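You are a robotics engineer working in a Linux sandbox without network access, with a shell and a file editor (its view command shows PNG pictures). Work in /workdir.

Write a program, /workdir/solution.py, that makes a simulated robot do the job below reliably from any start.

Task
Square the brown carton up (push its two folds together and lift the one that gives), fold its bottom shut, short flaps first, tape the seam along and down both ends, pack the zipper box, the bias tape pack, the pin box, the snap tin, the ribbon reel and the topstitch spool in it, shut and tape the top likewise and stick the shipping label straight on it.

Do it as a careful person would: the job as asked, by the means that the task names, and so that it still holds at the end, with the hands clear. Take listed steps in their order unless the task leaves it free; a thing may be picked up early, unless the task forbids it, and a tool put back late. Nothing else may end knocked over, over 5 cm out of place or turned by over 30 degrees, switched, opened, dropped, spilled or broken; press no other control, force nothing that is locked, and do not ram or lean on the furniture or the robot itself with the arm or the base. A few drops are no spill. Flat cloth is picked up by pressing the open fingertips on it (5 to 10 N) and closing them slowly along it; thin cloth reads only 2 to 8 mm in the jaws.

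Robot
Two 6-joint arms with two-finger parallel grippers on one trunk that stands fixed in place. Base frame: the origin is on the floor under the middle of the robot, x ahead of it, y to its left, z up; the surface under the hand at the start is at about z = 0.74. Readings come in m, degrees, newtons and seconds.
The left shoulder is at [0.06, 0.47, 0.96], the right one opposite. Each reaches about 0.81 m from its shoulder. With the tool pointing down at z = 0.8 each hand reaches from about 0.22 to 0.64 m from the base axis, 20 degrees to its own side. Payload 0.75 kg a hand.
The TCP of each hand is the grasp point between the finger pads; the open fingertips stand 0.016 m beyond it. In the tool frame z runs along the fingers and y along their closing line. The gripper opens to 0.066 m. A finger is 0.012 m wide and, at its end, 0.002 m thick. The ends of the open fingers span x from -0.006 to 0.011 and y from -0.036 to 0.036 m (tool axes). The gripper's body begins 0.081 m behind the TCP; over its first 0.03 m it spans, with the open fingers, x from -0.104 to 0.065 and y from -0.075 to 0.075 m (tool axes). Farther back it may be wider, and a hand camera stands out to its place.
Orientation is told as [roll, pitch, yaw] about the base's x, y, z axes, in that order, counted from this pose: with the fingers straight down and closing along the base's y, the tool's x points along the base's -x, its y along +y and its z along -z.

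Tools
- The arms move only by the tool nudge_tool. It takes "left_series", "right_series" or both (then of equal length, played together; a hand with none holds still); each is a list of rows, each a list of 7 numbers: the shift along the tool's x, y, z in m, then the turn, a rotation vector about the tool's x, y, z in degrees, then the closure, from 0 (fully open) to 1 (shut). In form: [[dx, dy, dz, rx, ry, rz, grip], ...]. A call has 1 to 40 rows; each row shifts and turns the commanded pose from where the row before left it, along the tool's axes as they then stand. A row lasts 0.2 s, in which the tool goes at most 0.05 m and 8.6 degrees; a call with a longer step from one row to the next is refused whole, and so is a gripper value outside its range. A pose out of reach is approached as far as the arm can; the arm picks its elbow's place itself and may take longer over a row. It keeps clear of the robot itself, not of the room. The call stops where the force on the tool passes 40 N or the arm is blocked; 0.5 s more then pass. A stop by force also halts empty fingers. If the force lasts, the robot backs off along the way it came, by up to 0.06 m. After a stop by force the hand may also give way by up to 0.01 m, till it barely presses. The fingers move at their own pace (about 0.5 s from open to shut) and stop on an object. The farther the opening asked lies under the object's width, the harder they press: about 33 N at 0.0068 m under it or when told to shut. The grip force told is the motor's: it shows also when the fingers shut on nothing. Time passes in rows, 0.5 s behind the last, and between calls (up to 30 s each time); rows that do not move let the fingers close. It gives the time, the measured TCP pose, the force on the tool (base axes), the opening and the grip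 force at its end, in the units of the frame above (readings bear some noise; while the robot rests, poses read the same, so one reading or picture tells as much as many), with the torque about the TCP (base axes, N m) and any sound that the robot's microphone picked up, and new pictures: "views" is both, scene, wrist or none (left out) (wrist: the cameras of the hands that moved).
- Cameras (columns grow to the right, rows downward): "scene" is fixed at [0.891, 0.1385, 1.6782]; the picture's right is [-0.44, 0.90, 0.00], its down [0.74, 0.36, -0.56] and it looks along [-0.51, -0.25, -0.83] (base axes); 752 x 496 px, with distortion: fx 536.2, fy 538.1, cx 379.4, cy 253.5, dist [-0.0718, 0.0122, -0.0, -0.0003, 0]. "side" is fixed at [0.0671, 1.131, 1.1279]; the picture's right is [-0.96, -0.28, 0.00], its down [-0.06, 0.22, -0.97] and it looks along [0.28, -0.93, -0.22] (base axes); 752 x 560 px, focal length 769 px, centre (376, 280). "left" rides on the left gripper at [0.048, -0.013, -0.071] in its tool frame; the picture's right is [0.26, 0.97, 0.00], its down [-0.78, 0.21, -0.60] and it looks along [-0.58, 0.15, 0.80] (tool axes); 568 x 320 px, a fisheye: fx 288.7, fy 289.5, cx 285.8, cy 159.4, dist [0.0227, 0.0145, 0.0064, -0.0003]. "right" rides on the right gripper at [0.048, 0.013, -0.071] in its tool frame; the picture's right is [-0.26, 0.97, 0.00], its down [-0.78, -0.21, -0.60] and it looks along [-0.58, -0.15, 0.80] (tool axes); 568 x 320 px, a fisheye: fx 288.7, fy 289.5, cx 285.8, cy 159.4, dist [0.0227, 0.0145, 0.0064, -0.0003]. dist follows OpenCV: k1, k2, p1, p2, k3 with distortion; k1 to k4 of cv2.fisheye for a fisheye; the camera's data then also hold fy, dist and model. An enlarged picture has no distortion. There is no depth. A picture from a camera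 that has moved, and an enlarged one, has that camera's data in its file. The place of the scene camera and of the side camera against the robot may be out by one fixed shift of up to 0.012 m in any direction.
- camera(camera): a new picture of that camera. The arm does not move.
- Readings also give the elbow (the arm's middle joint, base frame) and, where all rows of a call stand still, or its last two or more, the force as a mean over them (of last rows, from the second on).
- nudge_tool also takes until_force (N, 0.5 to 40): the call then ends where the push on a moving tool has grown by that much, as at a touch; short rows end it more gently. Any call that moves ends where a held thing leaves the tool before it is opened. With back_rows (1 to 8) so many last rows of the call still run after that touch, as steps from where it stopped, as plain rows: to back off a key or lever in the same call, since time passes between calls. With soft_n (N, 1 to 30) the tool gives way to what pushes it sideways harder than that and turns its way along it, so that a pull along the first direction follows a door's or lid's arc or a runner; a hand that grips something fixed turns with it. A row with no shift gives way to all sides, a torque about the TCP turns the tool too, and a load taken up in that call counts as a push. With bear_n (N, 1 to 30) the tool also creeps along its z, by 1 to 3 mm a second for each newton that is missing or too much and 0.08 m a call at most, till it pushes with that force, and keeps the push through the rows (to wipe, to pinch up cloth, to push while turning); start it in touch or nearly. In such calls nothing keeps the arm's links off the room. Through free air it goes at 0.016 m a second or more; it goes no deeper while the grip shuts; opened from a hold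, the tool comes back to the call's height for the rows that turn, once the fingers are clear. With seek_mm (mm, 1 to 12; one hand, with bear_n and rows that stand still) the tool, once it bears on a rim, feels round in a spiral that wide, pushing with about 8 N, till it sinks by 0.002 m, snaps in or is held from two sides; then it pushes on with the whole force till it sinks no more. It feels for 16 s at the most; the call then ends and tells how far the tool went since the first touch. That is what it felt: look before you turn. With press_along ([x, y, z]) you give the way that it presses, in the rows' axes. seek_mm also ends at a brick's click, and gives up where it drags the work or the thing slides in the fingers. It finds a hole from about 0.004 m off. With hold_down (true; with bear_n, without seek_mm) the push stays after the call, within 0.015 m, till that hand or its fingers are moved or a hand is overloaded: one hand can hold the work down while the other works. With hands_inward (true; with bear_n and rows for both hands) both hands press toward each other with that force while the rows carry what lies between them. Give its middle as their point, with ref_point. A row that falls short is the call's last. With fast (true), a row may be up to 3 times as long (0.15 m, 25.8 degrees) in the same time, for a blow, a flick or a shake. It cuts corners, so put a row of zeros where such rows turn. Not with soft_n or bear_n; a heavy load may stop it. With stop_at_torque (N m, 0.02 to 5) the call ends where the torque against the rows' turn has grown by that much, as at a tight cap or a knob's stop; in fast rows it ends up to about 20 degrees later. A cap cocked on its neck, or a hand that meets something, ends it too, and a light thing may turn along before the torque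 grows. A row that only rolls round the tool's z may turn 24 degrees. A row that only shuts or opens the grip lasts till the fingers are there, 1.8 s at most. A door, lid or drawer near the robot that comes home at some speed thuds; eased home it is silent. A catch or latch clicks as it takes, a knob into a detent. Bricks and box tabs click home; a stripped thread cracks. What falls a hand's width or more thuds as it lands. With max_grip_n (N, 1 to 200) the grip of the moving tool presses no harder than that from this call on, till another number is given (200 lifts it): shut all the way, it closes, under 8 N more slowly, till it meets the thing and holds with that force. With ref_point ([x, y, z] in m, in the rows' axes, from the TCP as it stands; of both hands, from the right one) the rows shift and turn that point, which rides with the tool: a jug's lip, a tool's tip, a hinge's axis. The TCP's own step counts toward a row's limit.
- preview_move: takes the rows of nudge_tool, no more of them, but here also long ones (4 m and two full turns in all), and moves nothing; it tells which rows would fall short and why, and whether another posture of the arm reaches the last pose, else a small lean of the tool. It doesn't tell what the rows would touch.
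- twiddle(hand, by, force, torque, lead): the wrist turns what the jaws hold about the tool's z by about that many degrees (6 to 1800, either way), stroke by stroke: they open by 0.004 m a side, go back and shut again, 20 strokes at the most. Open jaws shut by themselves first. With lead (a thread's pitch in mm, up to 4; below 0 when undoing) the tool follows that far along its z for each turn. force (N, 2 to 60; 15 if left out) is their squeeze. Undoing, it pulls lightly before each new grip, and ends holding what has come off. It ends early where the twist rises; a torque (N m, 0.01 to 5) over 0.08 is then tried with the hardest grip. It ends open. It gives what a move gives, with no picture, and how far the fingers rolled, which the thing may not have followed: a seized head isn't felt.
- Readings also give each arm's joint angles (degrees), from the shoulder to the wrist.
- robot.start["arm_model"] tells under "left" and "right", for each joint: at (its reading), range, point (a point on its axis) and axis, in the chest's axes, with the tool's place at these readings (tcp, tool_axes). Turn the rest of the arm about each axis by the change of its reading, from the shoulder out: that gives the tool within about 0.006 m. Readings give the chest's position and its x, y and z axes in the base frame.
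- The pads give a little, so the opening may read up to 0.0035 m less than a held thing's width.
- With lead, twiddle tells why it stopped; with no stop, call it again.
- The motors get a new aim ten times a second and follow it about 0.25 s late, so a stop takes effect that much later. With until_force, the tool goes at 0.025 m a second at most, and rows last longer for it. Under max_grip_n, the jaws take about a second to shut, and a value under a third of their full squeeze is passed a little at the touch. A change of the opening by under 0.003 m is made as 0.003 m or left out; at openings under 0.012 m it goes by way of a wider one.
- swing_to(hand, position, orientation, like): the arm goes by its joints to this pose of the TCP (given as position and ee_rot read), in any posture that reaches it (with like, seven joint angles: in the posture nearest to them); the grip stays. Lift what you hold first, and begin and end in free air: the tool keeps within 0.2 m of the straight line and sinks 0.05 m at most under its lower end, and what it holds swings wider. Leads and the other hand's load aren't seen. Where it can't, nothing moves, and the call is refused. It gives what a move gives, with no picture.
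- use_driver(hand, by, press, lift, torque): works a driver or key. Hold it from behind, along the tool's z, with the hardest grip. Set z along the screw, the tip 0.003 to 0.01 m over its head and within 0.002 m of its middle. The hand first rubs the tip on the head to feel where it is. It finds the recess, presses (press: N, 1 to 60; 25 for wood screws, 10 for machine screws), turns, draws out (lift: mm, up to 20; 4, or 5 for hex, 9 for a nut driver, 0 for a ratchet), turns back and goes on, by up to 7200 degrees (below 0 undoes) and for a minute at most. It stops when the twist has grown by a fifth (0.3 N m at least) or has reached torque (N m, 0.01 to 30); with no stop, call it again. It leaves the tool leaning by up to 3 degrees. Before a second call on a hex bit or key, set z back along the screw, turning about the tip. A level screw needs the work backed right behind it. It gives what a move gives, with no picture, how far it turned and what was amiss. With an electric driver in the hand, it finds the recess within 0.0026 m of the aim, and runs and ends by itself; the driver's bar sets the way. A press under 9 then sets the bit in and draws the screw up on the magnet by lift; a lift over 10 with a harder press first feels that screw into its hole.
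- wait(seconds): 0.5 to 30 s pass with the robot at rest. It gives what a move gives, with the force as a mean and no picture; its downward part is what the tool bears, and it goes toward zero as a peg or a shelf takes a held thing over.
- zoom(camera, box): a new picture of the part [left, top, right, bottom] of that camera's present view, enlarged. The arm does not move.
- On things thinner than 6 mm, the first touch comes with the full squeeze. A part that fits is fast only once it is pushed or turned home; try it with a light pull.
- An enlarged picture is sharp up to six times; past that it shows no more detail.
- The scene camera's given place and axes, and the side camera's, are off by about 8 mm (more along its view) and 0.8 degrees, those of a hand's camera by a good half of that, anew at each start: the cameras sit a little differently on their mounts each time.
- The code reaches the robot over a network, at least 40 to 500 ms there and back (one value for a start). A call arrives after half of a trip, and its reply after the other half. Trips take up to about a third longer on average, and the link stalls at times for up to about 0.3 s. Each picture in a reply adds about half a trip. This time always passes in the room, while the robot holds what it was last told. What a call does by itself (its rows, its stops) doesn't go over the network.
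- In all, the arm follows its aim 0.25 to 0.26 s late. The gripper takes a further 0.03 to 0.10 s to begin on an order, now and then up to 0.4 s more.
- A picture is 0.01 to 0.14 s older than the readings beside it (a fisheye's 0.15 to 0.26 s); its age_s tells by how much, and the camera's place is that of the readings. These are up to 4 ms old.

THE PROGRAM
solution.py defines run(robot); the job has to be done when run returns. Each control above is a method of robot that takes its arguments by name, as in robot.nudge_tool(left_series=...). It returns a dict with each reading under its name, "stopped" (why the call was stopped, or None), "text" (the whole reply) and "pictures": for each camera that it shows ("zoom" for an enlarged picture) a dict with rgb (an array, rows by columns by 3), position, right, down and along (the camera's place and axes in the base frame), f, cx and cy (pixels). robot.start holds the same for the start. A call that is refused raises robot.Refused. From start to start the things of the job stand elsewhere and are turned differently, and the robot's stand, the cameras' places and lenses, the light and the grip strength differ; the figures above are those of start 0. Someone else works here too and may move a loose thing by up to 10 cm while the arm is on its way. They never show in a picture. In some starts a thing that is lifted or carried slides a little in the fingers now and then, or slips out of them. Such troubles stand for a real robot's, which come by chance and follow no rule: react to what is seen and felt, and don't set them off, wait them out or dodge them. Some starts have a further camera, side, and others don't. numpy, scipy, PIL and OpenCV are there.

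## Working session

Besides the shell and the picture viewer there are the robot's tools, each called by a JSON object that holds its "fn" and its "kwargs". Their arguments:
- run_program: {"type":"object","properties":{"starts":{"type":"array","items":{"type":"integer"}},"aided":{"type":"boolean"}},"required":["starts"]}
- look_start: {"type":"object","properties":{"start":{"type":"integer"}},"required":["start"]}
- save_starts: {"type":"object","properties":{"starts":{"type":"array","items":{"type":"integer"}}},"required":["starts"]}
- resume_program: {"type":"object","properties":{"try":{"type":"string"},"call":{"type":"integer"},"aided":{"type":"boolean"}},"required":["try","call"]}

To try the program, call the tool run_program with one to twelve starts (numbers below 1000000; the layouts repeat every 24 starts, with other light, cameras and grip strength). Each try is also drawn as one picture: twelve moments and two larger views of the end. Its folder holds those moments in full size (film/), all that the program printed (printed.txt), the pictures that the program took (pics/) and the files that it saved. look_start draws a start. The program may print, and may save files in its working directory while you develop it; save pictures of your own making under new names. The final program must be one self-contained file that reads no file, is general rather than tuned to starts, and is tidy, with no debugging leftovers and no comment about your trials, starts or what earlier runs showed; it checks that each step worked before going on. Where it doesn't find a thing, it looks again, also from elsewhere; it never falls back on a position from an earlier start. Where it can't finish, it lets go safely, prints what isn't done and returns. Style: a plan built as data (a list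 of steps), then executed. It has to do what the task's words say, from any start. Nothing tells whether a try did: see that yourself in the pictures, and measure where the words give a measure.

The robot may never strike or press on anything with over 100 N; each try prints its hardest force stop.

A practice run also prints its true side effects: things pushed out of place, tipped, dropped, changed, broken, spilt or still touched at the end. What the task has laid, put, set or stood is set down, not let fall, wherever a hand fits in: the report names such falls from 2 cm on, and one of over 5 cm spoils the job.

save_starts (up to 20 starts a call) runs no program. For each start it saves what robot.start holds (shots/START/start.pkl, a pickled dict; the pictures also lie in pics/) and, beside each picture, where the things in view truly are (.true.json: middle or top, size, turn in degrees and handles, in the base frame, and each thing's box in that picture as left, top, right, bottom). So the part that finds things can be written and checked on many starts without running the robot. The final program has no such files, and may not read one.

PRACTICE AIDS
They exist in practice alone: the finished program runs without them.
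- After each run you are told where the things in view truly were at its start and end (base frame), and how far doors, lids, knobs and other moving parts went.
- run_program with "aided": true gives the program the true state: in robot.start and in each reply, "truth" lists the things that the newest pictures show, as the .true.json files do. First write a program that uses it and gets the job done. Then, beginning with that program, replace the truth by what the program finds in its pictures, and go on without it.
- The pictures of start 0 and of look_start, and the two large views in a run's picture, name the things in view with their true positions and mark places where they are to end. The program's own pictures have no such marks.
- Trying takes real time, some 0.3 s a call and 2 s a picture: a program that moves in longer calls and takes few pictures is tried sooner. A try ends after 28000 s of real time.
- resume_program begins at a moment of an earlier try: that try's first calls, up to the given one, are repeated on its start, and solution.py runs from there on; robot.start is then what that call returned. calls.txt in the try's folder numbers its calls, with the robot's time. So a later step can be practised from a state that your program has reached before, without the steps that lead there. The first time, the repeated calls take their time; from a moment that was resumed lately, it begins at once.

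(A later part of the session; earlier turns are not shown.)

```bash
cd /workdir && cat dev/eyes.py; cat dev/harness.py
```

```text
from sight import *
from scipy.linalg import block_diag

# ---------------------------------------------------------------- finding things

TABLE = 0.74
CAMERA_PLAY = np.diag([0.15] * 3 + [0.0007] * 3)
FINGER_HULL = np.array([(np.interp(z, (-0.065, -0.019, 0.016), xs), np.interp(z, (-0.065, -0.019, 0.016), ys), z)
                        for xs in ((-0.022, -0.01, -0.003), (0.03, 0.017, 0.008))
                        for ys in ((0, 0, 0), (0.042, 0.016, 0.001)) for z in np.linspace(-0.065, 0.016, 15)])
BODY_HULL = np.array([(x, y, z) for x in (-0.06, 0.065) for y in (-0.075, 0.075) for z in (-0.07, -0.15, -0.25)])
STUCK_LABEL = [box(0.114, 0.092, 0.0004, 'white')]
RAISED = {'tape gun': 0.029, 'label': 0.075}


def beyond(points, middle, half_length, half_width):
    """How far points lie outside an oblong whose middle is on the x axis."""
    return np.maximum(np.abs(points[..., 0] - middle) - half_length, np.abs(points[..., 1]) - half_width)


class Eyes:
    """Finds things with the hands' cameras. Each good sighting also tells more about the joints' offsets."""

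    def __init__(self, rig):
        self.rig, self.mounts, doubts = rig, {}, []
        for side, arm in rig.arms.items():
            self.mounts[side] = self.find_mount(rig.reply['pictures'][side], *arm.told[:2])
            shifts = self.levers(arm, arm.q, arm.p)[3:] / 0.004
            doubts += [np.linalg.cholesky(np.linalg.inv(np.eye(6) / 2.6 ** 2 + shifts.T @ shifts)), 0.4 * np.eye(3)]
        self.errors, self.doubt = np.zeros((2, 9)), block_diag(*doubts)

    @staticmethod
    def find_mount(data, p, R):
        """The camera's place and axes on its hand, from where the open fingers are in its picture."""
        picture = Picture(data)
        picture.place, picture.axes = (picture.place - p) @ R, R.T @ picture.axes
        fit = Fit([picture], [finger(1), finger(-1)], lambda _: [(np.zeros(3), np.eye(3))] * 2, [], [],
                  [np.diag([0.3] * 3 + [0.004] * 3)]).settle(28)
        return picture.pose(fit.unpack(fit.state)[1][0])

    @staticmethod
    def levers(arm, q, point):
        """How a point of the hand turns and shifts with each joint."""
        axes, points = arm.chain(q)[2:]
        return np.vstack([axes.T, np.radians(np.cross(axes, point - points)).T])

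    def take(self, *sides):
        pictures = []
        for side in sides:
            picture, arm = Picture(self.rig.call('camera', camera=side)['pictures'][side]), self.rig.arms[side]
            picture.side, picture.told = side, arm.told
            self.aim(picture)
            for other in self.rig.arms.values():
                hulls = [(FINGER_HULL + Y * other.width / 2) * (1, way, 1) for way in (1, -1)]
                for hull in hulls + [BODY_HULL] * (other is not arm):
                    picture.hide(other.p + hull @ other.R.T)
            pictures.append(picture)
        return pictures

    def aim(self, picture):
        """Sets a picture's camera by what is now known of the errors. Returns how it sways with their doubt."""
        arm, hand = self.rig.arms[picture.side], SIDES.index(picture.side)
        p, R, q = arm.corrected(*picture.told)
        R = R @ rot(self.errors[hand, 6:])
        picture.place, picture.axes = p + R @ self.mounts[picture.side][0], R @ self.mounts[picture.side][1]
        on_mount = np.vstack([R, np.radians(np.cross(R.T, picture.place - p)).T])
        return np.hstack([self.levers(arm, q, picture.place), on_mount]) @ self.doubt[9 * hand:9 * hand + 9]

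    def fit(self, pictures, solids, posing, guess, spread):
        sway = np.hstack([np.vstack([self.aim(picture) for picture in pictures]), block_diag(*[CAMERA_PLAY] * len(pictures))])
        return Fit(pictures, solids, posing, guess, spread, sway.reshape(len(pictures), 6, -1))

    def learn(self, fit):
        shared = slice(fit.count, fit.count + self.errors.size)
        self.errors += (self.doubt @ fit.state[shared]).reshape(2, 9)
        self.doubt = self.doubt @ np.linalg.cholesky(np.linalg.inv(fit.information + np.eye(len(fit.state)))[shared, shared])
        for errors, arm in zip(self.errors, self.rig.arms.values()):
            arm.offsets = errors[:6].copy()
            arm.p, arm.R, arm.q = arm.corrected(*arm.told)

    def accept(self, fit, what):
        quality, count = fit.quality()
        self.last = fit
        if quality < 0.5 or count < 20:
            raise Setback(f'{what} is not seen clearly')
        if quality > 0.7:
            self.learn(fit)

    def search(self, pictures, colour, height, pattern, yaws):
        """Slides and turns a pattern of weights over a plan of where a colour is. Returns where it matches best."""
        def grid(xs, ys, z):
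            return np.stack(np.meshgrid(xs, ys, [z], indexing='ij'), axis=-1)[:, :, 0]

        points, plan = grid(np.arange(0.1, 0.85, 0.005), np.arange(-0.7, 0.5, 0.005), TABLE + height), 0
        for picture in pictures:
            self.aim(picture)
            plan += picture.read((2 * picture.share(colour) - 1) * picture.clear, picture.project(points))
        around = grid(*[np.arange(-66, 67) * 0.005] * 2, 0)
        scores = np.array([cv2.filter2D(plan.clip(-1, 1), -1, np.float32(pattern(around @ rot(Z * yaw)))) for yaw in yaws])
        turn, row, column = np.unravel_index(scores.argmax(), scores.shape)
        return Frame(points[row, column], yaws[turn])

    # ------------------------------------------------------------ loose things

    def fit_things(self, pictures, places):
        def posing(numbers):
            return [(vec(x, y, place.origin[2]), rot(Z * yaw))
                    for (name, place), (x, y, yaw) in zip(places.items(), numbers.reshape(-1, 3)) for _ in SHAPES[name]]

        return self.fit(pictures, [solid for name in places for solid in SHAPES[name]], posing,
                        np.ravel([(*place.origin[:2], place.yaw) for place in places.values()]), (0.015, 0.015, 12) * len(places))

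    def try_place(self, pictures, name, guess):
        """Fits a thing's shape near a guess. Returns how surely it is there, and its place."""
        pictures = [picture for picture in pictures if picture.shows(guess.origin)] or pictures
        distance = np.linalg.norm(pictures[0].place - guess.origin)
        fit = self.fit_things(pictures, {name: guess}).settle(min(40, int(7 / distance)))
        quality, count = fit.quality()
        self.last = fit
        return quality * count / (count + 12), Frame((*fit.numbers[:2], guess.origin[2]), fit.numbers[2])

    def guesses(self, pictures, name, level):
        """Places for a thing, from the patches of its colour."""
        if name == 'label':
            yield self.search(pictures, 'bright', level - TABLE, lambda points: np.select(
                [beyond(points, 0, 0.057, 0.046) < 0, beyond(points, 0.026, 0.059, 0.06) < 0], [0.7, -1]), range(-42, 43, 6))
            return
        solid = SHAPES[name][0]
        middle, extent = solid.corners.mean(axis=0), np.ptp(solid.corners, axis=0)
        for picture in pictures:
            self.aim(picture)
            for outline in picture.patches(solid.colour):
                centre, size, yaw = cv2.minAreaRect(np.float32(picture.on_level(outline, level + middle[2])[:, :2]))
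                patch = Frame((*centre, level), wrap(yaw + 90 * (size[1] > size[0]), 180))
                if 0.45 * extent[:2].max() < max(size) < 1.3 * np.linalg.norm(extent) and 0.1 < centre[0] < 0.9:
                    for turn in (0, 180)[:1 + (name == 'tape gun')]:
                        yield Frame(Frame(patch.origin, patch.yaw + turn)(*-middle[:2], 0), patch.yaw + turn)

    def thing(self, pictures, name, expected=None):
        """The place of a thing, looked for first where it is expected; None if it is not seen."""
        tries = [self.try_place(pictures, name, expected)] if expected else []
        tries = [(sureness + 0.1 * (place.gap(expected) < 0.004), place) for sureness, place in tries]
        if not tries or tries[0][0] < 0.55:
            level = expected.origin[2] if expected else TABLE + RAISED.get(name, 0)
            tries += [self.try_place(pictures, name, guess) for guess in self.guesses(pictures, name, level)]
        sureness, place = max(tries, key=lambda result: result[0], default=(0, None))
        self.sure = sureness
        return place if sureness > 0.42 else None

    def layout(self, pictures):
        """The places of all loose things that are seen."""
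        places = {name: place for name in SHAPES if (place := self.thing(pictures, name))}
        if places:
            fit = self.fit_things(pictures, places).settle(12)
            self.learn(fit)
            places = {name: Frame((x, y, place.origin[2]), yaw)
                      for (name, place), (x, y, yaw) in zip(places.items(), fit.numbers.reshape(-1, 3))}
        return places

    def is_bare(self, pictures, spot, radius):
        """Whether nothing but table top is seen around a spot."""
        points = spot + radius * np.array([(x, y, 0) for x in np.linspace(-1, 1, 13) for y in np.linspace(-1, 1, 13)])
        seen = plain = 0
        for picture in pictures:
            pixels = picture.project(points[None])
            clear = picture.read(picture.clear, pixels)
            top = np.maximum(picture.share('white'), picture.share('wood')) * (picture.value > 75)
            seen, plain = seen + clear, plain + clear * picture.read(top, pixels)
        return np.mean(seen > 0.5) > 0.5 and np.sum(plain < 0.3 * seen) < 4

    # ------------------------------------------------------------ the carton

    def fit_flat(self, pictures, flat, shear):
        def posing(numbers):
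            x, y, yaw, opened = numbers[:4]
            place = Frame((x, y, TABLE), yaw)
            return carton_poses(place(0.085 * cosd(opened), 0, 0.004 + 0.085 * sind(opened)), place.R @ rot(X * 90), opened,
                                numbers[4:], np.zeros(4))

        return self.fit(pictures, CARTON_SOLIDS, posing, (*flat.origin[:2], flat.yaw, shear, 0, 0, 0, 0),
                        (0.02, 0.02, 5, 8 if shear > 5 else 2, 1, 2, 2, 2))

    def flat(self, pictures, expected, shears):
        """The place of the lying carton's lower wall, and how far the carton stands open."""
        def pattern(points):
            out = beyond(points, 0.085, 0.207, 0.134)
            return np.select([out < -0.025, out < 0, out < 0.025], [0.3, 1, -1])

        places = [self.search(pictures, 'brown', 0.008, pattern, range(-135, -44, 3))] + [expected] * bool(expected)
        fit = max((self.fit_flat(pictures, place, shear).settle(30) for place in places for shear in shears), key=Fit.score)
        self.accept(fit, 'the lying carton')
        return Frame((*fit.numbers[:2], TABLE), fit.numbers[2]), fit.numbers[3]

    def carton(self, pictures, expected, middle, roll, flaps, lower, loose):
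        """The place of the squared carton, the angle between its walls, and how far its upper flaps are folded in.

        The flaps named by `loose` may be far from the angles given."""
        def posing(numbers):
            place = Frame((*numbers[:2], TABLE), numbers[2])
            return carton_poses(place(*middle), place.R @ rot(X * roll), numbers[3], numbers[4:], [lower] * 4)

        def fit_at(place):
            return self.fit(pictures, CARTON_SOLIDS, posing, (*place.origin[:2], place.yaw, 90, *flaps),
                            (0.015, 0.015, 5, 3, *[7 if index in loose else 1.5 for index in range(4)])).settle(30)

        fit = fit_at(expected)
        if fit.quality()[0] < 0.75:
            tries = np.random.default_rng(0).uniform(-1, 1, (16, 3)) * (0.07, 0.07, 18)
            fit = max([fit] + [fit_at(Frame(expected(x, y, 0), expected.yaw + turn)) for x, y, turn in tries], key=Fit.score)
        for index in loose:
            fit.sweep(4 + index, [fit.numbers[4 + index], *range(-60, 125, 3)])
        self.accept(fit.settle(8), 'the carton')
        return Frame((*fit.numbers[:2], TABLE), fit.numbers[2]), fit.numbers[3], fit.numbers[4:]

    def roller(self, pictures, carton, rim, point, G):
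        """Where the gun's roller is against the shut carton, given a guess of that and of the gun's axes; or None."""
        def posing(numbers):
            place = Frame((*numbers[:2], TABLE), numbers[2])
            gun = place(*numbers[3:6]), place.R @ rot((*numbers[6:], 0)) @ G
            return carton_poses(place(0, 0, rim - 0.0495), place.R, 89, [90] * 4, [90 * (rim < 0.15)] * 4) + [gun] * 3

        fit = self.fit(pictures, CARTON_SOLIDS + TAPE_SOLIDS, posing, (*carton.origin[:2], carton.yaw, *point, 0, 0),
                       (0.008, 0.008, 2, 0.02, 0.012, 0.004, 2, 8)).settle(30)
        self.last = fit
        contour = fit.contours(3)[0]
        self.sure = contour.support[contour.owner >= len(CARTON_SOLIDS)].mean()
        return fit.numbers[3:6] if self.sure > 0.3 else None

    def stuck_label(self, pictures, expected):
        """The place of the label on the carton; None if it is not there."""
        fit = self.fit(pictures, STUCK_LABEL, lambda numbers: [(vec(*numbers[:2], expected.origin[2]), rot(Z * numbers[2]))],
                       (*expected.origin[:2], expected.yaw), (0.015, 0.015, 10)).settle(30)
        self.last = fit
        return Frame((*fit.numbers[:2], expected.origin[2]), fit.numbers[2]) if fit.quality()[0] > 0.5 else None

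    def taped(self, pictures, points, across, outward):
        """For each point on the carton, how much richer in colour it is than the card on both sides; nan if unseen."""
        band = points[:, None] + across * vec(-0.014, -0.009, 0.009, 0.014, -0.046, -0.038, 0.038, 0.046)[:, None]
        gains = np.full(len(points), np.nan)
        for picture in pictures:
            self.aim(picture)
            pixels = picture.project(band)
            seen = (picture.read(picture.clear, pixels) > 0.9) & (unit(picture.place - points.mean(axis=0)) @ outward > 0.3)
            richness = np.where(seen, picture.read(picture.richness, pixels), np.nan)
            for index in np.flatnonzero(seen[:, :4].all(axis=1) & seen[:, 4:].any(axis=1)):
                gains[index] = np.fmax(gains[index], np.median(richness[index, :4]) - np.nanmedian(richness[index, 4:]))
        return gains
"""dev loader: truth eyes that also record the pictures, per-step pickles"""
import sys,os,pickle,traceback,cv2
sys.path.insert(0,'/workdir/dev')
from dbg import *
import dbg, job
from job import *
import time
def truth_carton(T):
    t=T['brown carton']; g=lambda n,d:T.get('brown carton '+n,{}).get('now',d)
    sh=g('left wall',g('right wall',180-g('back wall',178)))
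    roll=90 if t['tilt']<45 else 0 if t['centre'][2]>.85 else 180
    R=rot(Z*t['yaw'])@rot(X*roll); mid=np.array(t['centre'])+R@(vec(0,.002,0)+.085*vec(cosd(sh),sind(sh),0))
    W=('front','right','back','left')
    return mid,R,sh,[g(w+' bottom flap',0) for w in W],[g(w+' top flap',0) for w in W]
TN=lambda n:{'tape gun':'red tape gun','label':'shipping label'}.get(n,n)
def tframe(T,n): t=T[TN(n)]; return Frame((*t['centre'][:2],TABLE+RAISED.get(n,0)),t['yaw']+90*(n=='label'))
def diff(a,b,per=360): return 'none' if a is None else f_([*((a.origin-b.origin)[:2]*1000),wrap(a.yaw-b.yaw,per) if per else 0])
class Dry:
    """expected values, for dry runs"""
    dry=True
    def __init__(s,rig): s.rig=rig
    def take(s,*a): return []
    def note(s,*a): a[0] is None and trace(s.rig)
    peek=note
    def flat(s,p,old,sh): return old or tframe(s.rig.T,'brown carton'),s.rig.job.shear
    def layout(s,p):
        T=s.rig.T; T.setdefault('red tape gun',dict(centre=GUNS(T),yaw=10)); return {n:tframe(T,n) for n in SHAPES}
    def is_bare(s,p,spot,r): return spot[1]>.52
    def thing(s,p,n,e=None): return e
    def carton(s,p,e,m,roll,flaps,lower,loose): return e,90,np.array(flaps,float)
    def taped(s,p,pts,*a): return np.ones(len(pts))
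    def roller(s,*a): return None
    def stuck_label(s,p,e): return e
class Spy(Eyes):
    """real eyes that log against the truth (if aided) and record their pictures"""
    dry=False; busy=False
    def save(s,tag,pics,T,**info):
        b=s.rig; pics={c:dict(p,rgb=cv2.imencode('.png',p['rgb'])[1]) for c,p in pics.items()}
        pickle.dump(dict(tag=tag,pics=pics,T=T,Tall=b.T,info=info,errors=s.errors,mounts=s.mounts,step=b.step,arms={h:dict(p=a.p,R=a.R,q=a.q,told=a.told,width=a.width,way=a.way,force=a.force) for h,a in b.arms.items()}),open(f'look{b.n:04d}.pkl','wb'))
    def take(s,*sides):
        b=s.rig; P=[]; T={}
        for c in sides: b.Tnow={}; P+=Eyes.take(s,c); T.update(b.Tnow)
        b.Tnow=T; s.save('take',{p.side:p.data for p in P},T); return P
    def q(s): return 'q%.2f/%d'%s.last.quality()
    def flat(s,*a):
        f,sh=Eyes.flat(s,*a); T=s.rig.T
        print(f'   [{s.rig.n}] flat',f_(f.origin[:2]*1000),'%.0f sh %.0f'%(f.yaw,sh),s.q(),*(('err',diff(f,tframe(T,'brown carton')),'sh',truth_carton(T)[2],'tilt',T['brown carton']['tilt']) if 'brown carton' in T else ())); return f,sh
    def layout(s,p):
        s.busy=True; pl=Eyes.layout(s,p); s.busy=False; T=s.rig.T
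        print('   layout',' '.join(n[:3]+':'+(diff(pl.get(n),tframe(T,n),0) if TN(n) in T else str(n in pl)) for n in SHAPES)); return pl
    def thing(s,p,n,e=None):
        f=Eyes.thing(s,p,n,e); T=s.rig.T
        if not s.busy: print(f'   [{s.rig.n}] {n}',f and f_([*f.origin[:2]*1000,f.yaw]),'moved',e and diff(f,e,0),'s%.2f'%s.sure,*(('err',diff(f,tframe(T,n),180*(n not in('snap tin','ribbon reel','topstitch spool'))),'z %d tilt %d'%(T[TN(n)]['foot_top_z'][0]*1000,T[TN(n)]['tilt'])) if TN(n) in s.rig.Tnow else ()))
        return f
    def carton(s,p,e,mid,roll,flaps,lower,loose):
        b=s.rig; T=b.T; out=''
        try: r=f,sh,fl=Eyes.carton(s,p,e,mid,roll,flaps,lower,loose)
        except Setback: b.say(); raise
        if 'brown carton' in T:
            c=truth_carton(T); out='err '+diff(Frame(f(*mid),f.yaw),Frame(c[0],T['brown carton']['yaw']))+f" sh {180-c[2] if lower else c[2]:.0f} fl {f_(np.array(c[4])[[2,1,0,3]] if lower else c[3])} "
            out+=' '.join(n[:3]+'('+f_(f.local(np.array(t['centre']))*1000)+' t%d)'%t['tilt'] for n,t in b.Tnow.items() if n in (*SIZES,'shipping label') and np.abs(f.local(np.array(t['centre']))).max()<.12)
        print(f'   [{b.n}] carton',f_([*f.origin[:2]*1000,f.yaw]),'sh %.0f fl'%sh,f_(fl),s.q(),out); return r
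    def note(s,t): trace(s.rig) if t is None else print('     ',t)
    def roller(s,p,c,rim,pt,G):
        b=s.rig; n=Eyes.roller(s,p,c,rim,pt,G); r=b.right; out=''
        if 'red tape gun' in b.Tnow:
            g,Gt=gun_true(b,r.R@GUN_TO_TOOL); tc=truth_carton(b.T); out='true '+f_((Frame((*tc[0][:2],TABLE+rim+.004),b.T['brown carton']['yaw']).local(g+Gt@GUN_ROLLER))*1000)
        print(f'   [{b.n}] roller guess',f_((pt-Z*(rim+.004))*1000),'seen',f_((s.last.numbers[3:6]-Z*(rim+.004))*1000),'s%.2f aside %d w %.1f'%(s.sure,b.job.aside*1000,r.width*1000),out); return n
    def stuck_label(s,p,e):
        f=Eyes.stuck_label(s,p,e); print('   label',f and diff(f,e),s.q(),s.rig.T.get('shipping label'),s.rig.T['brown carton']['yaw']); return f
    def peek(s,tag,*cams):
        b=s.rig; j=b.job; r=b.right; pics={}; T={}
        if not b.aided: return print(f'   [{b.n}] {tag}')
        for c in cams: pics[c]=b.call('camera',camera=c)['pictures'][c]; T.update(b.Tnow)
        try: pics['scene']=b.snap(j.carton(0,0,j.rim*.7) if j.rim else j.flat(.05,0,.05),.25,'scene',say=False)['pictures']['zoom']; T.update(b.Tnow)
        except b.robot.Refused: pass
        b.Tnow=T; s.save('peek',pics,T,what=tag,carton=(j.carton.origin,j.carton.yaw),rim=j.rim)
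        if r.weight:
            L=lambda v:f_((j.carton.local(r.p+r.R@v)-Z*(j.rim+.004))*1000); c=truth_carton(b.T)
            print(f'   [{b.n}] {tag}: read',L(j.roller),'true',L(gun_in_tool(b,GUN_TO_TOOL,False)[1]) if 'red tape gun' in b.Tnow else '?','carton',f_(j.carton.local(c[0])*1000),'%.0f'%(b.T['brown carton']['yaw']-j.carton.yaw))
        else:
            print(f'   [{b.n}] {tag}:',*[f"{h[0]} e={f_((a.p+a.R@TIP-a.goal[0]-a.goal[1]@TIP)*1000)} F={f_(a.force)} w={a.width*1000:.1f}" for h,a in b.arms.items()],end=''); b.say()
def GUNS(T):
    l=T['shipping label']['centre']; return [.506,-.496,.769] if l[1]>.2 and l[0]>.66 else [.456,-.546 if l[1]>.115 else -.596 if l[0]>.57 else -.646,.769]
def drive(robot,*a,**k):
    if type(robot).__name__=='Fake': return drive_(robot,*a,**k)
    out=sys.stdout; sys.stdout=open('log.txt','w',buffering=1)
    try: drive_(robot,*a,**k)
    finally: sys.stdout.close(); sys.stdout=out
    L=open('log.txt').read().split('\n'); print([l for l in L if l.startswith('==')][-1]); print(L[-2][:200])
def drive_(robot,steps,state=None,setup=None,eyes=None):
    dry=type(robot).__name__=='Fake'; eyes=Dry if dry else Spy
    if state and state.endswith('.pkl'):
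        d=pickle.load(open('/workdir/runs/'+state,'rb')); b=DRig.__new__(DRig); b.__dict__.update(d['rig']); b.robot=robot
        if type(robot).__name__=='Fake': robot.adopt(b)
        elif 'left_position' in robot.start: b.note(robot.start)
        e=eyes.__new__(eyes); e.__dict__.update(d['eyes'],rig=b); j=DJob(b,e); j.__dict__.update(d['job']); j.gun_home=j.gun_home or j.gun
    else:
        b=dbg.begin(robot,state); j=DJob(b,eyes(b))
    b.job=j; b.aided='truth' in robot.start
    if setup: setup(j)
    if dry: job.TRIES=1; j.holds=lambda *a:True; j.pinch=lambda *h:b.move(**{x:(None,None,1) for x in h},free=())
    for stage in steps:
        if not j.carry_out(stage): return print('GAVE UP',stage[0])
    print('== end call',b.n)
class DJob(Job):
    def do(j,name,*args):
        b=j.rig; b.step=name
        print(f'== {name} {list(args)} call {b.n} t={getattr(b,"reply",{}).get("t",0):.0f}')
        if j.eyes.dry: scene(j,name)
        else: pickle.dump(dict(rig={k:v for k,v in b.__dict__.items() if k not in('robot','reply','job')},eyes={k:v for k,v in j.eyes.__dict__.items() if k not in('rig','last')},job={k:v for k,v in j.__dict__.items() if k not in('rig','eyes','left','right')}),open(f's{b.n}.pkl','wb'))
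        Job.do(j,name,*args)
    def let_go(j):
        try: Job.let_go(j)
        except Exception: trace(j.rig,'in let_go'); raise
def trace(b,tag=''):
    e=sys.exc_info()[1]; print('   SETBACK',tag,b.n,type(e).__name__,str(e)[:70],[f.lineno for f in traceback.extract_tb(e.__traceback__) if f.filename.endswith('job.py')])
    if not isinstance(e,Setback): traceback.print_exc(limit=-3,file=sys.stdout)
def scene(j,name):
    geom.OBST.clear(); geom.PAY.clear(); f=j.carton
    if j.label is not None:
        obst(feeder=(j.label(.026,0,-.0375),(.06,.059,.037),j.label.R))
        if 'gun' not in name and name!='lay_tape': obst(roll=(j.gun(.0365,.0095,0),(.04,.04,.029)),handle=(j.gun(-.09,-.017,0),(.06,.011,.018),j.gun.R))
    if name=='square_up':
        places=[Frame((x,y,TABLE),yaw) for x in (.46,.475,.49,.505) for y in np.arange(-.23,-.04,.01) for yaw in (-90,-97,-104,-111)]
        g=max(places,key=lambda p:min(j.room_at(p),.025)-.02*p.gap(j.flat)-.00003*abs(p.yaw-j.flat.yaw)); print('   goal',g.origin,g.yaw,'room %.3f'%j.room_at(g),'from',j.flat.origin,j.flat.yaw,'%.3f'%j.room_at(j.flat))
        o=j.eyes.flat; n=[0]
        def flat(p,old,sh):
            n[0]+=1; return (old if n[0]==1 else g),j.shear
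        j.eyes.flat=flat
        ol=j.lift_fold
        def lf(): ol(); j.shear=77
        j.lift_fold=lf; oh=j.hold_ledge; j.hold_ledge=lambda h:oh(h) and None
    if name=='stand_up': obst(**{f'f{s}':(BENCH(0,s*.087,.227),(.12,.002,.0415),BENCH.R) for s in(1,-1)})
    if j.rim is None: return
    h=j.rim/2
    if name in('pack','crease_short_flaps','fold_short_flaps','brace_feet'):
        obst(**{f'w{s}':(f(0,s*.087,h),(.12,.002,h),f.R) for s in(1,-1)})
    elif name not in('lay_on_side','set_upright'): obst(box=(f(0,0,h),(.124,.089,h),f.R))
    if name=='pack': obst(**{f'e{s}':(f(s*.122,0,.092),(.002,.083,.092),f.R) for s in(1,-1)})
    if name in('pack','crease_short_flaps','fold_short_flaps','brace_feet'):
        a=-49 if j.rim<.15 else 0
        obst(**{f'f{s}':(j.flap_point(True,s,a,.0415),(.12,.002,.0415),f.R@rot(X*s*a)) for s in(1,-1)})
```

```bash
cd /workdir && for d in runs/076_start* runs/075_start*; do echo "-- $d"; grep -E "lifted|landed" $d/log.txt | cut -c1-150 | sed -E 's/ +/ /g' | awk '{print}' | head -12; done | cut -c1-125 | head -130; cat dev/dry.py | head -70
```

```text
-- runs/076_start10
 [181] floor -0.0003 height 0.0050 landed 0.0001: l e=-3,-4,6 F=-6,8,10 w=0.0 r e=13,4,15 F=-3,-2,20 w=0.0 [181] T carton(509
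 [212] floor -0.0001 height 0.0070 landed 0.0028: l e=1,-1,8 F=-8,15,12 w=0.0 r e=11,1,15 F=-4,-4,20 w=0.0 [212] T carton(502
 [226] lifted 14 left 0.0003: l e=6,-9,21 F=-4,5,13 w=0.0 r e=-2,-1,-6 F=3,-2,-5 w=66.0 [226] T carton(509,-191,742 yaw -110.
 [228] lifted 40 left 0.0003: l e=6,-9,21 F=-1,3,11 w=0.0 r e=-2,-1,-4 F=-1,-2,-3 w=66.0 [228] T carton(509,-191,742 yaw -110
 [230] lifted 142 left 0.0001: l e=16,-3,21 F=2,5,10 w=0.0 r e=11,-6,18 F=-11,-14,20 w=65.3 [230] T carton(526,-171,742 yaw -
-- runs/076_start11
 [130] floor -0.0012 height 0.0050 landed 0.0025: l e=1,-1,8 F=-8,15,12 w=0.0 r e=9,0,13 F=-2,-5,19 w=0.0 [130] T carton(505,
 [144] lifted 14 left 0.0000: l e=6,-9,21 F=-3,4,12 w=0.0 r e=0,-1,-2 F=3,-2,-5 w=65.9 [144] T carton(512,-193,744 yaw -116.0
 [146] lifted 40 left 0.0000: l e=6,-9,21 F=-2,3,10 w=0.0 r e=1,-1,-2 F=-1,-2,-3 w=65.9 [146] T carton(512,-193,742 yaw -115.
 [148] lifted 142 left -0.0001: l e=15,-4,21 F=1,6,9 w=0.0 r e=12,-6,17 F=-9,-15,20 w=65.4 [148] T carton(530,-175,742 yaw -1
-- runs/076_start13
 [103] floor -0.0003 height 0.0050 landed 0.0027: l e=0,-1,8 F=-12,19,15 w=0.0 r e=11,-1,15 F=1,-7,20 w=0.0 [103] T carton(50
 [116] lifted 14 left -0.0001: l e=7,-10,21 F=-4,5,14 w=0.0 r e=-2,-1,-4 F=3,-3,-5 w=66.0 [116] T carton(517,-197,743 yaw -11
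 [118] lifted 40 left -0.0000: l e=8,-10,21 F=-3,2,14 w=0.0 r e=-1,-1,-4 F=-1,-3,-4 w=66.0 [118] T carton(517,-197,742 yaw -1
 [120] lifted 142 left -0.0003: l e=17,-5,21 F=2,4,11 w=0.0 r e=11,-6,18 F=-10,-16,19 w=65.1 [120] T carton(535,-178,742 yaw 
-- runs/076_start15
 [138] floor -0.0012 height 0.0050 landed -0.0001: l e=-5,-5,5 F=-7,7,8 w=0.0 r e=7,3,12 F=-3,-2,17 w=0.0 [138] T carton(511,
 [167] floor -0.0014 height 0.0070 landed 0.0031: l e=-2,-3,9 F=-10,17,12 w=0.0 r e=10,1,12 F=2,-4,18 w=0.0 [167] T carton(51
 [181] lifted 14 left 0.0002: l e=4,-11,21 F=-4,8,11 w=0.0 r e=-1,-2,-3 F=3,-4,-5 w=66.0 [181] T carton(518,-198,742 yaw -115
 [183] lifted 40 left 0.0002: l e=4,-11,21 F=-2,4,10 w=0.0 r e=-1,-1,-3 F=-1,-3,-3 w=66.0 [183] T carton(519,-198,742 yaw -11
-- runs/076_start17
 [96] floor 0.0006 height 0.0050 landed 0.0029: l e=0,-2,8 F=-10,16,18 w=0.0 r e=11,0,15 F=0,-4,19 w=0.0 [96] T carton(501,-1
 [109] lifted 14 left 0.0000: l e=6,-9,21 F=-3,6,12 w=0.0 r e=0,-2,-3 F=2,-4,-4 w=66.0 [109] T carton(508,-199,742 yaw -111.0
 [111] lifted 40 left 0.0001: l e=6,-9,21 F=-1,3,11 w=0.0 r e=2,-2,-2 F=0,-1,-3 w=66.0 [111] T carton(509,-198,742 yaw -111.0
 [113] lifted 142 left -0.0001: l e=14,-5,21 F=2,5,10 w=0.0 r e=11,-9,18 F=-9,-16,20 w=65.5 [113] T carton(524,-181,742 yaw -
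-- runs/076_start18
 [135] floor -0.0003 height 0.0050 landed 0.0024: l e=0,-1,8 F=-11,16,13 w=0.0 r e=10,1,15 F=-3,-7,21 w=0.0 [135] T carton(50
 [148] lifted 14 left 0.0001: l e=6,-9,21 F=-3,6,14 w=0.0 r e=-2,-2,-5 F=2,-3,-4 w=66.0 [148] T carton(510,-197,744 yaw -114.
 [150] lifted 40 left 0.0001: l e=7,-9,21 F=-1,2,10 w=0.0 r e=2,-3,-4 F=0,-2,-4 w=66.0 [150] T carton(511,-196,742 yaw -113.0
 [152] lifted 142 left 0.0002: l e=16,-4,21 F=3,4,11 w=0.0 r e=14,-8,17 F=-9,-13,19 w=65.2 [152] T carton(527,-179,742 yaw -1
-- runs/076_start19
 [102] floor -0.0019 height 0.0050 landed 0.0106: l e=3,-9,16 F=-4,8,11 w=0.0 r e=6,3,13 F=-3,-4,20 w=0.0 [102] T carton(504,
 [137] floor -0.0016 height 0.0030 landed 0.0022: l e=-2,-2,8 F=-11,18,13 w=0.0 r e=9,-2,13 F=0,-5,21 w=0.0 [137] T carton(50
 [150] lifted 14 left -0.0001: l e=4,-10,21 F=-3,4,14 w=0.0 r e=-5,2,-2 F=3,-2,-6 w=65.9 [150] T carton(511,-195,743 yaw -114
 [152] lifted 40 left -0.0000: l e=5,-10,21 F=-1,0,11 w=0.0 r e=-2,1,-1 F=-1,-2,-4 w=65.9 [152] T carton(513,-193,742 yaw -11
 [154] lifted 142 left -0.0002: l e=12,-6,20 F=0,6,11 w=0.0 r e=8,-4,19 F=-10,-16,19 w=65.5 [154] T carton(527,-178,742 yaw -
-- runs/076_start22
 [103] floor 0.0002 height 0.0050 landed 0.0030: l e=1,0,9 F=-10,19,14 w=0.0 r e=8,0,13 F=0,-6,17 w=0.0 [103] T carton(510,-1
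 [117] lifted 14 left -0.0000: l e=7,-8,21 F=-4,7,12 w=0.0 r e=0,-1,-3 F=3,-2,-5 w=66.0 [117] T carton(517,-195,743 yaw -115.
 [119] lifted 40 left 0.0001: l e=7,-8,21 F=-1,3,10 w=0.0 r e=2,-2,-3 F=-1,-2,-5 w=66.0 [119] T carton(518,-195,742 yaw -115.
 [121] lifted 142 left -0.0002: l e=15,-4,21 F=2,6,9 w=0.0 r e=12,-5,18 F=-10,-13,18 w=65.5 [121] T carton(534,-178,742 yaw -
-- runs/076_start23
 [94] floor -0.0006 height 0.0050 landed 0.0034: l e=3,0,9 F=-9,17,15 w=0.0 r e=10,-2,12 F=-1,-8,17 w=0.0 [94] T carton(516,-
 [109] lifted 14 left -0.0005: l e=9,-10,21 F=-1,3,14 w=0.0 r e=-2,1,-5 F=2,-2,-5 w=66.0 [109] T carton(523,-185,742 yaw -115
 [111] lifted 40 left -0.0004: l e=9,-10,21 F=-1,0,11 w=0.0 r e=0,0,-4 F=0,-2,-4 w=66.0 [111] T carton(523,-185,742 yaw -114.
 [113] lifted 142 left -0.0002: l e=18,-5,22 F=3,5,11 w=0.0 r e=11,-4,21 F=-10,-15,19 w=65.5 [113] T carton(542,-165,742 yaw 
-- runs/076_start4
 [120] floor -0.0001 height 0.0050 landed 0.0032: l e=2,0,9 F=-11,21,15 w=0.0 r e=8,-3,13 F=-1,-8,18 w=0.0 [120] T carton(508
 [134] lifted 14 left -0.0002: l e=8,-8,21 F=-3,5,12 w=0.0 r e=-1,0,-5 F=3,-4,-4 w=65.9 [134] T carton(515,-216,742 yaw -114.
 [136] lifted 40 left -0.0001: l e=8,-8,21 F=0,0,10 w=0.0 r e=0,-1,-4 F=-1,-2,-4 w=65.9 [136] T carton(516,-215,742 yaw -114.
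 [138] lifted 142 left 0.0000: l e=17,-3,21 F=1,4,10 w=0.0 r e=9,-6,18 F=-11,-15,21 w=65.4 [138] T carton(532,-197,742 yaw -1
-- runs/076_start7
 [128] floor -0.0006 height 0.0050 landed 0.0024: l e=-3,-2,8 F=-14,22,16 w=0.0 r e=10,0,14 F=3,-7,22 w=0.0 [128] T carton(50
 [142] lifted 14 left 0.0009: l e=4,-11,22 F=0,3,3 w=0.0 r e=1,-2,-1 F=3,-4,-5 w=65.9 [142] T carton(511,-179,742 yaw -109.0 
 [144] lifted 40 left 0.0013: l e=5,-11,22 F=0,2,2 w=0.0 r e=1,0,0 F=-1,-2,-4 w=65.9 [144] T carton(512,-175,742 yaw -109.0 t
 [146] lifted 142 left 0.0012: l e=4,-11,22 F=0,0,0 w=0.0 r e=5,0,31 F=-19,-16,26 w=66.2 [146] T carton(553,-25,742 yaw -103.
 [167] floor -0.0003 height 0.0080 landed 0.0031: l e=3,-5,9 F=-5,6,10 w=0.0 r e=1,3,0 F=-1,-1,0 w=0.0 [167] T carton(563,-27
 [173] lifted 23.938545302886638 left 0.0001: l e=6,-11,21 F=-5,7,15 w=0.0 r e=0,-1,-2 F=0,-1,-3 w=65.9 [173] T carton(569,-3
 [175] lifted 49.93854530288664 left 0.0001: l e=6,-11,21 F=-5,5,16 w=0.0 r e=0,-2,-3 F=-2,-1,-5 w=65.9 [175] T carton(569,-3
-- runs/076_start8
-- runs/075_start0
 [124] floor -0.0016 height 0.0040 landed 0.0027: l e=2,-2,9 F=-10,18,13 w=0.0 r e=11,-4,13 F=1,-7,22 w=0.0 [124] T carton(50
 [136] lifted 14 left -0.0002: l e=10,-10,21 F=-2,7,13 w=0.0 r e=-2,-3,-3 F=2,-3,-4 w=65.9 [136] T carton(514,-205,743 yaw -1
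 [138] lifted 40 left -0.0001: l e=10,-10,21 F=0,2,9 w=0.0 r e=1,-5,-3 F=-2,-2,-4 w=65.9 [138] T carton(515,-204,742 yaw -117
 [140] lifted 142 left -0.0000: l e=18,-6,21 F=2,5,9 w=0.0 r e=12,-8,19 F=-9,-14,20 w=65.1 [140] T carton(533,-185,742 yaw -1
-- runs/075_start1
 [90] floor 0.0014 height 0.0040 landed 0.0028: l e=1,0,9 F=-11,19,15 w=0.0 r e=11,-3,13 F=0,-7,20 w=0.0 [90] T carton(504,-1
 [102] lifted 14 left -0.0000: l e=8,-8,21 F=-3,5,14 w=0.0 r e=-4,0,-7 F=2,-4,-4 w=65.9 [102] T carton(511,-182,742 yaw -111.
 [104] lifted 40 left -0.0000: l e=8,-8,21 F=-1,1,10 w=0.0 r e=-1,0,-4 F=-1,-2,-4 w=65.9 [104] T carton(512,-182,742 yaw -110
 [106] lifted 142 left -0.0002: l e=16,-4,21 F=4,5,10 w=0.0 r e=11,-6,17 F=-10,-15,21 w=65.1 [106] T carton(528,-163,742 yaw 
-- runs/075_start12
 [135] floor -0.0013 height 0.0040 landed 0.0031: l e=0,-1,9 F=-11,15,13 w=0.0 r e=11,3,15 F=1,-5,22 w=0.0 [135] T carton(506
 [146] lifted 14 left 0.0001: l e=7,-8,21 F=-3,5,13 w=0.0 r e=-1,-4,-4 F=3,-3,-4 w=66.0 [146] T carton(512,-182,742 yaw -110.
 [148] lifted 40 left 0.0002: l e=7,-8,22 F=-2,3,12 w=0.0 r e=-1,-5,-3 F=-2,-1,-4 w=66.0 [148] T carton(513,-182,742 yaw -110
 [150] lifted 142 left 0.0002: l e=15,-4,22 F=1,3,10 w=0.0 r e=9,-7,16 F=-10,-14,19 w=65.3 [150] T carton(526,-167,742 yaw -1
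-- runs/075_start14
 [109] floor 0.0019 height 0.0040 landed 0.0019: l e=1,0,8 F=-14,22,18 w=0.3 r e=12,-2,15 F=2,-8,19 w=0.0 [109] T carton(514,
 [157] floor 0.0026 height 0.0040 landed 0.0017: l e=0,0,8 F=-11,17,14 w=0.0 r e=10,0,14 F=-2,-6,19 w=0.0 [157] T carton(503,
 [168] lifted 14 left 0.0000: l e=7,-7,20 F=-4,8,13 w=0.3 r e=0,-2,-3 F=2,-4,-4 w=66.0 [168] T carton(508,-171,742 yaw -114.0
 [170] lifted 40 left 0.0000: l e=8,-7,20 F=-2,3,12 w=0.0 r e=0,1,-2 F=-1,-3,-4 w=66.0 [170] T carton(509,-171,742 yaw -114.0
 [172] lifted 142 left 0.0001: l e=16,-3,20 F=2,7,10 w=0.0 r e=11,-6,16 F=-9,-16,20 w=65.4 [172] T carton(525,-153,742 yaw -1
-- runs/075_start16
 [102] floor -0.0028 height 0.0040 landed 0.0032: l e=0,-2,9 F=-13,20,16 w=0.0 r e=11,-2,15 F=1,-8,21 w=0.0 [102] T carton(49
 [154] floor -0.0026 height 0.0040 landed 0.0031: l e=3,-1,9 F=-14,23,17 w=0.0 r e=12,-6,15 F=2,-8,18 w=0.0 [154] T carton(50
 [197] floor -0.0028 height 0.0040 landed 0.0031: l e=1,0,9 F=-13,24,17 w=0.0 r e=11,-5,15 F=1,-10,21 w=0.0 [197] T carton(50
-- runs/075_start2
 [110] floor -0.0017 height 0.0040 landed 0.0032: l e=0,-1,9 F=-13,24,16 w=0.0 r e=11,-4,14 F=2,-9,22 w=0.0 [110] T carton(50
 [154] floor -0.0012 height 0.0040 landed 0.0030: l e=2,-3,9 F=-14,27,19 w=0.0 r e=11,-5,15 F=2,-11,21 w=0.0 [154] T carton(5
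 [202] floor -0.0015 height 0.0040 landed 0.0035: l e=0,-2,9 F=-11,21,15 w=0.0 r e=12,-3,15 F=0,-7,22 w=0.0 [202] T carton(50
 [213] lifted 14 left 0.0001: l e=8,-10,22 F=-2,7,13 w=0.0 r e=0,-2,-2 F=3,-2,-4 w=66.0 [213] T carton(516,-210,742 yaw -113.
 [215] lifted 40 left 0.0002: l e=8,-10,22 F=-3,4,11 w=0.0 r e=0,-2,-2 F=-1,-3,-3 w=66.0 [215] T carton(516,-210,742 yaw -113
 [217] lifted 142 left 0.0001: l e=16,-5,22 F=2,5,10 w=0.0 r e=11,-8,17 F=-10,-15,19 w=65.3 [217] T carton(532,-194,742 yaw -
-- runs/075_start20
 [97] floor -0.0014 height 0.0040 landed 0.0000: l e=-5,-6,6 F=-8,10,9 w=0.0 r e=9,3,15 F=-2,-3,18 w=0.0 [97] T carton(518,-1
 [125] floor -0.0015 height 0.0060 landed 0.0031: l e=-1,-2,9 F=-13,21,18 w=0.0 r e=12,-3,14 F=1,-8,18 w=0.0 [125] T carton(5
 [136] lifted 14 left 0.0001: l e=6,-9,21 F=-3,7,15 w=0.0 r e=0,-2,-5 F=3,-4,-4 w=65.9 [136] T carton(516,-181,742 yaw -111.0
 [138] lifted 40 left 0.0001: l e=7,-9,21 F=-2,5,14 w=0.0 r e=1,-2,-4 F=-2,-2,-3 w=65.9 [138] T carton(517,-180,742 yaw -111.
 [140] lifted 142 left 0.0002: l e=15,-5,21 F=2,5,12 w=0.0 r e=13,-7,16 F=-11,-16,20 w=65.3 [140] T carton(532,-163,742 yaw -
-- runs/075_start21
 [121] floor 0.0017 height 0.0040 landed 0.0023: l e=2,0,8 F=-11,18,16 w=0.0 r e=9,0,14 F=-2,-6,21 w=0.0 [121] T carton(492,-
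 [188] floor 0.0015 height 0.0040 landed 0.0029: l e=0,-1,9 F=-11,18,11 w=0.0 r e=10,-2,14 F=0,-4,19 w=0.0 [188] T carton(506
 [250] floor 0.0006 height 0.0040 landed 0.0030: l e=1,0,9 F=-13,23,16 w=0.0 r e=11,-5,15 F=1,-9,20 w=0.0 [250] T carton(506,
 [261] lifted 14 left 0.0000: l e=9,-8,21 F=-4,8,14 w=0.0 r e=-2,-1,-2 F=3,-3,-5 w=65.9 [261] T carton(513,-199,744 yaw -115.
 [263] lifted 40 left 0.0000: l e=9,-8,21 F=0,4,11 w=0.0 r e=0,-1,-3 F=-2,-2,-4 w=65.9 [263] T carton(513,-199,742 yaw -115.0
 [265] lifted 142 left 0.0001: l e=18,-4,22 F=2,5,10 w=0.0 r e=11,-6,21 F=-9,-16,20 w=65.1 [265] T carton(531,-180,742 yaw -1
-- runs/075_start3
 [83] floor 0.0006 height 0.0040 landed 0.0029: l e=3,0,9 F=-14,19,20 w=0.0 r e=12,0,15 F=0,-8,19 w=0.0 [83] T carton(511,-55
 [150] floor 0.0008 height 0.0040 landed 0.0034: l e=2,0,9 F=-11,18,15 w=0.0 r e=11,-5,12 F=1,-6,20 w=0.0 [150] T carton(501,
 [162] lifted 14 left -0.0001: l e=8,-6,22 F=-2,7,15 w=0.0 r e=1,-2,-1 F=3,-5,-5 w=66.0 [162] T carton(507,-172,742 yaw -114.
 [164] lifted 40 left -0.0001: l e=8,-6,22 F=-2,5,14 w=0.0 r e=0,-2,-2 F=0,-3,-3 w=66.0 [164] T carton(507,-172,742 yaw -114.
 [166] lifted 142 left -0.0000: l e=15,-2,22 F=2,5,11 w=0.0 r e=9,-7,18 F=-10,-15,18 w=65.2 [166] T carton(522,-156,742 yaw -
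-- runs/075_start5
 [136] floor 0.0013 height 0.0040 landed -0.0006: l e=-5,-3,5 F=-12,14,12 w=0.0 r e=8,3,13 F=-1,-3,17 w=0.0 [136] T carton(51
 [169] floor 0.0010 height 0.0060 landed 0.0028: l e=1,-2,9 F=-11,18,14 w=0.0 r e=7,-3,13 F=2,-7,17 w=0.0 [169] T carton(509,
 [181] lifted 14 left 0.0002: l e=9,-8,21 F=-3,6,13 w=0.0 r e=-3,-1,-5 F=3,-4,-4 w=66.0 [181] T carton(516,-186,742 yaw -112.
 [183] lifted 40 left 0.0002: l e=9,-8,21 F=0,3,11 w=0.0 r e=0,-1,-3 F=0,-1,-4 w=66.0 [183] T carton(516,-186,742 yaw -111.0 
 [185] lifted 142 left 0.0001: l e=17,-4,21 F=2,5,12 w=0.0 r e=9,-7,16 F=-10,-15,20 w=65.5 [185] T carton(531,-169,742 yaw -1
-- runs/075_start6
 [163] floor 0.0032 height 0.0040 landed 0.0021: l e=0,-1,8 F=-12,20,12 w=0.0 r e=10,1,13 F=0,-7,22 w=0.0 [163] T carton(508,
 [174] lifted 14 left -0.0001: l e=8,-7,21 F=-6,9,11 w=0.0 r e=2,-7,-6 F=2,-7,-5 w=65.9 [174] T carton(510,-219,790 yaw -116.
 [176] lifted 40 left -0.0028: l e=7,-7,18 F=-4,5,8 w=0.4 r e=3,-4,-5 F=-1,1,-2 w=65.9 [176] T carton(534,-199,768 yaw -118.0
 [210] floor 0.0028 height 0.0040 landed 0.0022: l e=-2,-1,8 F=-13,24,14 w=0.0 r e=10,-2,13 F=2,-9,20 w=0.0 [210] T carton(51
 [221] lifted 14 left 0.0004: l e=4,-4,21 F=-5,6,15 w=0.0 r e=1,-6,-1 F=2,-8,-4 w=65.9 [221] T carton(507,-212,799 yaw -112.0
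 [223] lifted 40 left -0.0024: l e=3,-3,18 F=-3,6,16 w=0.0 r e=2,0,2 F=0,-1,-4 w=65.9 [223] T carton(537,-194,770 yaw -117.0 
 [225] lifted 142 left -0.0025: l e=3,-3,18 F=-4,4,16 w=0.0 r e=9,-12,-1 F=-8,-13,5 w=65.9 [225] T carton(578,-58,761 yaw -11
 [259] floor 0.0021 height 0.0040 landed 0.0026: l e=0,-2,9 F=-11,21,12 w=0.0 r e=11,-2,13 F=1,-6,22 w=0.0 [259] T carton(506
 [270] lifted 14 left -0.0003: l e=7,-7,21 F=-3,5,9 w=0.0 r e=-2,0,-3 F=2,-1,-5 w=65.9 [270] T carton(511,-217,742 yaw -113.0
 [272] lifted 40 left -0.0002: l e=7,-7,21 F=-1,2,8 w=0.0 r e=-1,-4,-2 F=-1,-2,-5 w=65.9 [272] T carton(512,-217,743 yaw -113
 [274] lifted 142 left 0.0000: l e=13,-4,21 F=0,5,8 w=0.0 r e=7,-8,18 F=-8,-13,18 w=65.1 [274] T carton(524,-204,742 yaw -109
"""dry run: python3 dev/dry.py START  (ideal arms, no contacts but a crude table)"""
import sys,json,pickle,importlib.util,os
sys.path.insert(0,'/workdir/dev')
from core import *
import lib,dbg,geom
from scipy.spatial import cKDTree
class Fake:
    class Refused(Exception): pass
    def __init__(s,k):
        s.start=pickle.load(open(f'/workdir/shots/{k}/start.pkl','rb')); T={}
        for c in ('left','right','side','scene'):
            f=f'/workdir/shots/{k}/pics/000_{c}.true.json'
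            if os.path.exists(f): T.update({t['name']:t for t in json.load(open(f))['things']})
        s.start['truth']=list(T.values()); s.A={h:Arm(h) for h in SIDES}; s.t=0; s.minq5=99
        for a in s.A.values(): a.read(s.start); a.rebase()
    def adopt(s,b):
        import copy; s.A=copy.deepcopy(b.arms)
    def reply(s):
        r=dict(s.start,text='',stopped=None,t=s.t)
        for h,a in s.A.items():
            r[h+'_position']=a.p; r[h+'_ee_rot']=lib.R2rpy(a.R); r[h+'_joint angles']=np.insert(a.q,2,0); r[h+'_width']=max(.02*(a.grip>.9),.066*(1-a.grip))
        return r
    def nudge_tool(s,**k):
        n=max(len(k.get(h+'_series',[])) for h in SIDES); worst={}; s.n=getattr(s,'n',0)+1
        for i in range(n):
            for h,a in s.A.items():
                if h+'_series' not in k: continue
                row=k[h+'_series'][i]
                assert np.linalg.norm(row[:3])<=.05 and np.linalg.norm(row[3:6])<=8.6
                a.aim=(a.aim[0]+a.aim[1]@row[:3],a.aim[1]@rot(row[3:6])); a.grip=row[6]
                qc=a.joints(*a.aim,a.q)
                if qc is None: continue
                lo=qc+a.lag(a.q,np.ones(6)); hi=qc+a.lag(a.q,-np.ones(6)); q=np.clip(a.q,lo,hi)
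                if np.abs(q-a.q).max()>32: print('   DRY: fast joints',h,np.round(a.q),np.round(q))
                a.q=q; a.p,a.R=a.chain(q)[:2]
            C={h:geom.cloud(a,a.q,.066*(1-a.grip)) for h,a in s.A.items()}
            for h in SIDES:
                if h+'_series' not in k: continue
                for part,P in C[h].items():
                    for name,box in {**geom.BASE,**geom.OBST}.items():
                        d=geom.sdf(P,*box).min()-geom.RAD.get(part,0); key=f'{h[0]}.{part}/{name}'
                        if d<(-1 if name[:3] in('box','tab') and part in('tip','finger','pay') else 0 if part in('tip','finger') else .005): worst[key]=min(worst.get(key,(9,)),(d,i))
            d=cKDTree(np.vstack(list(C['left'].values()))).query(np.vstack(list(C['right'].values())))[0].min()
            if d<.02: worst['hands']=min(worst.get('hands',(9,)),(d,i))
        if worst:
            import traceback; ln=[f.lineno for f in traceback.extract_stack() if f.filename.endswith(('solution.py','job.py'))]
            print('   near',ln[-2:],' '.join(f'{k}={d*1000:.0f}@{i}/{n}' for k,(d,i) in worst.items()))
        s.t+=.2*n+.7
        return s.reply()
    def wait(s,seconds): s.t+=seconds; return s.reply()
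    def camera(s,camera): return dict(pictures=s.start['pictures'],truth=s.start['truth'])
    def zoom(s,camera,box): return dict(pictures={'zoom':s.start['pictures'][camera]},truth=s.start['truth'])
if __name__=='__main__':
    f=Fake(int(sys.argv[1])); dbg.Dbg.save=lambda s,n:None; dbg.Dbg.say=lambda s:None
    oc=Arm.solve; seen=set()
    def command(a,*x):
        r=oc(a,*x)
        if a.short>.001:
            import traceback; ln=tuple(f.lineno for f in traceback.extract_stack() if f.filename.endswith('job.py'))
            if (ln,a.short//.008) not in seen: seen.add((ln,a.short//.008)); print('   short',ln,a.side,'%.0f'%(a.short*1000))
        return r
    Arm.solve=command
    ob=dbg.begin
    def begin(robot,name=None,**k):
        if name: st=robot.start; robot.start={}; b=ob(robot,name,**k); robot.start=st; robot.adopt(b); return b
        return ob(robot,name,**k)
    dbg.begin=begin
    if len(sys.argv)<3: dbg.Dbg.rep=lambda *a,**k:None
    os.chdir('/tmp'); sp=importlib.util.spec_from_file_location('sol','/workdir/solution.py'); m=importlib.util.module_from_spec(sp); sp.loader.exec_module(m); m.run(f); print('dry ok, t=%.0f'%f.t)
```

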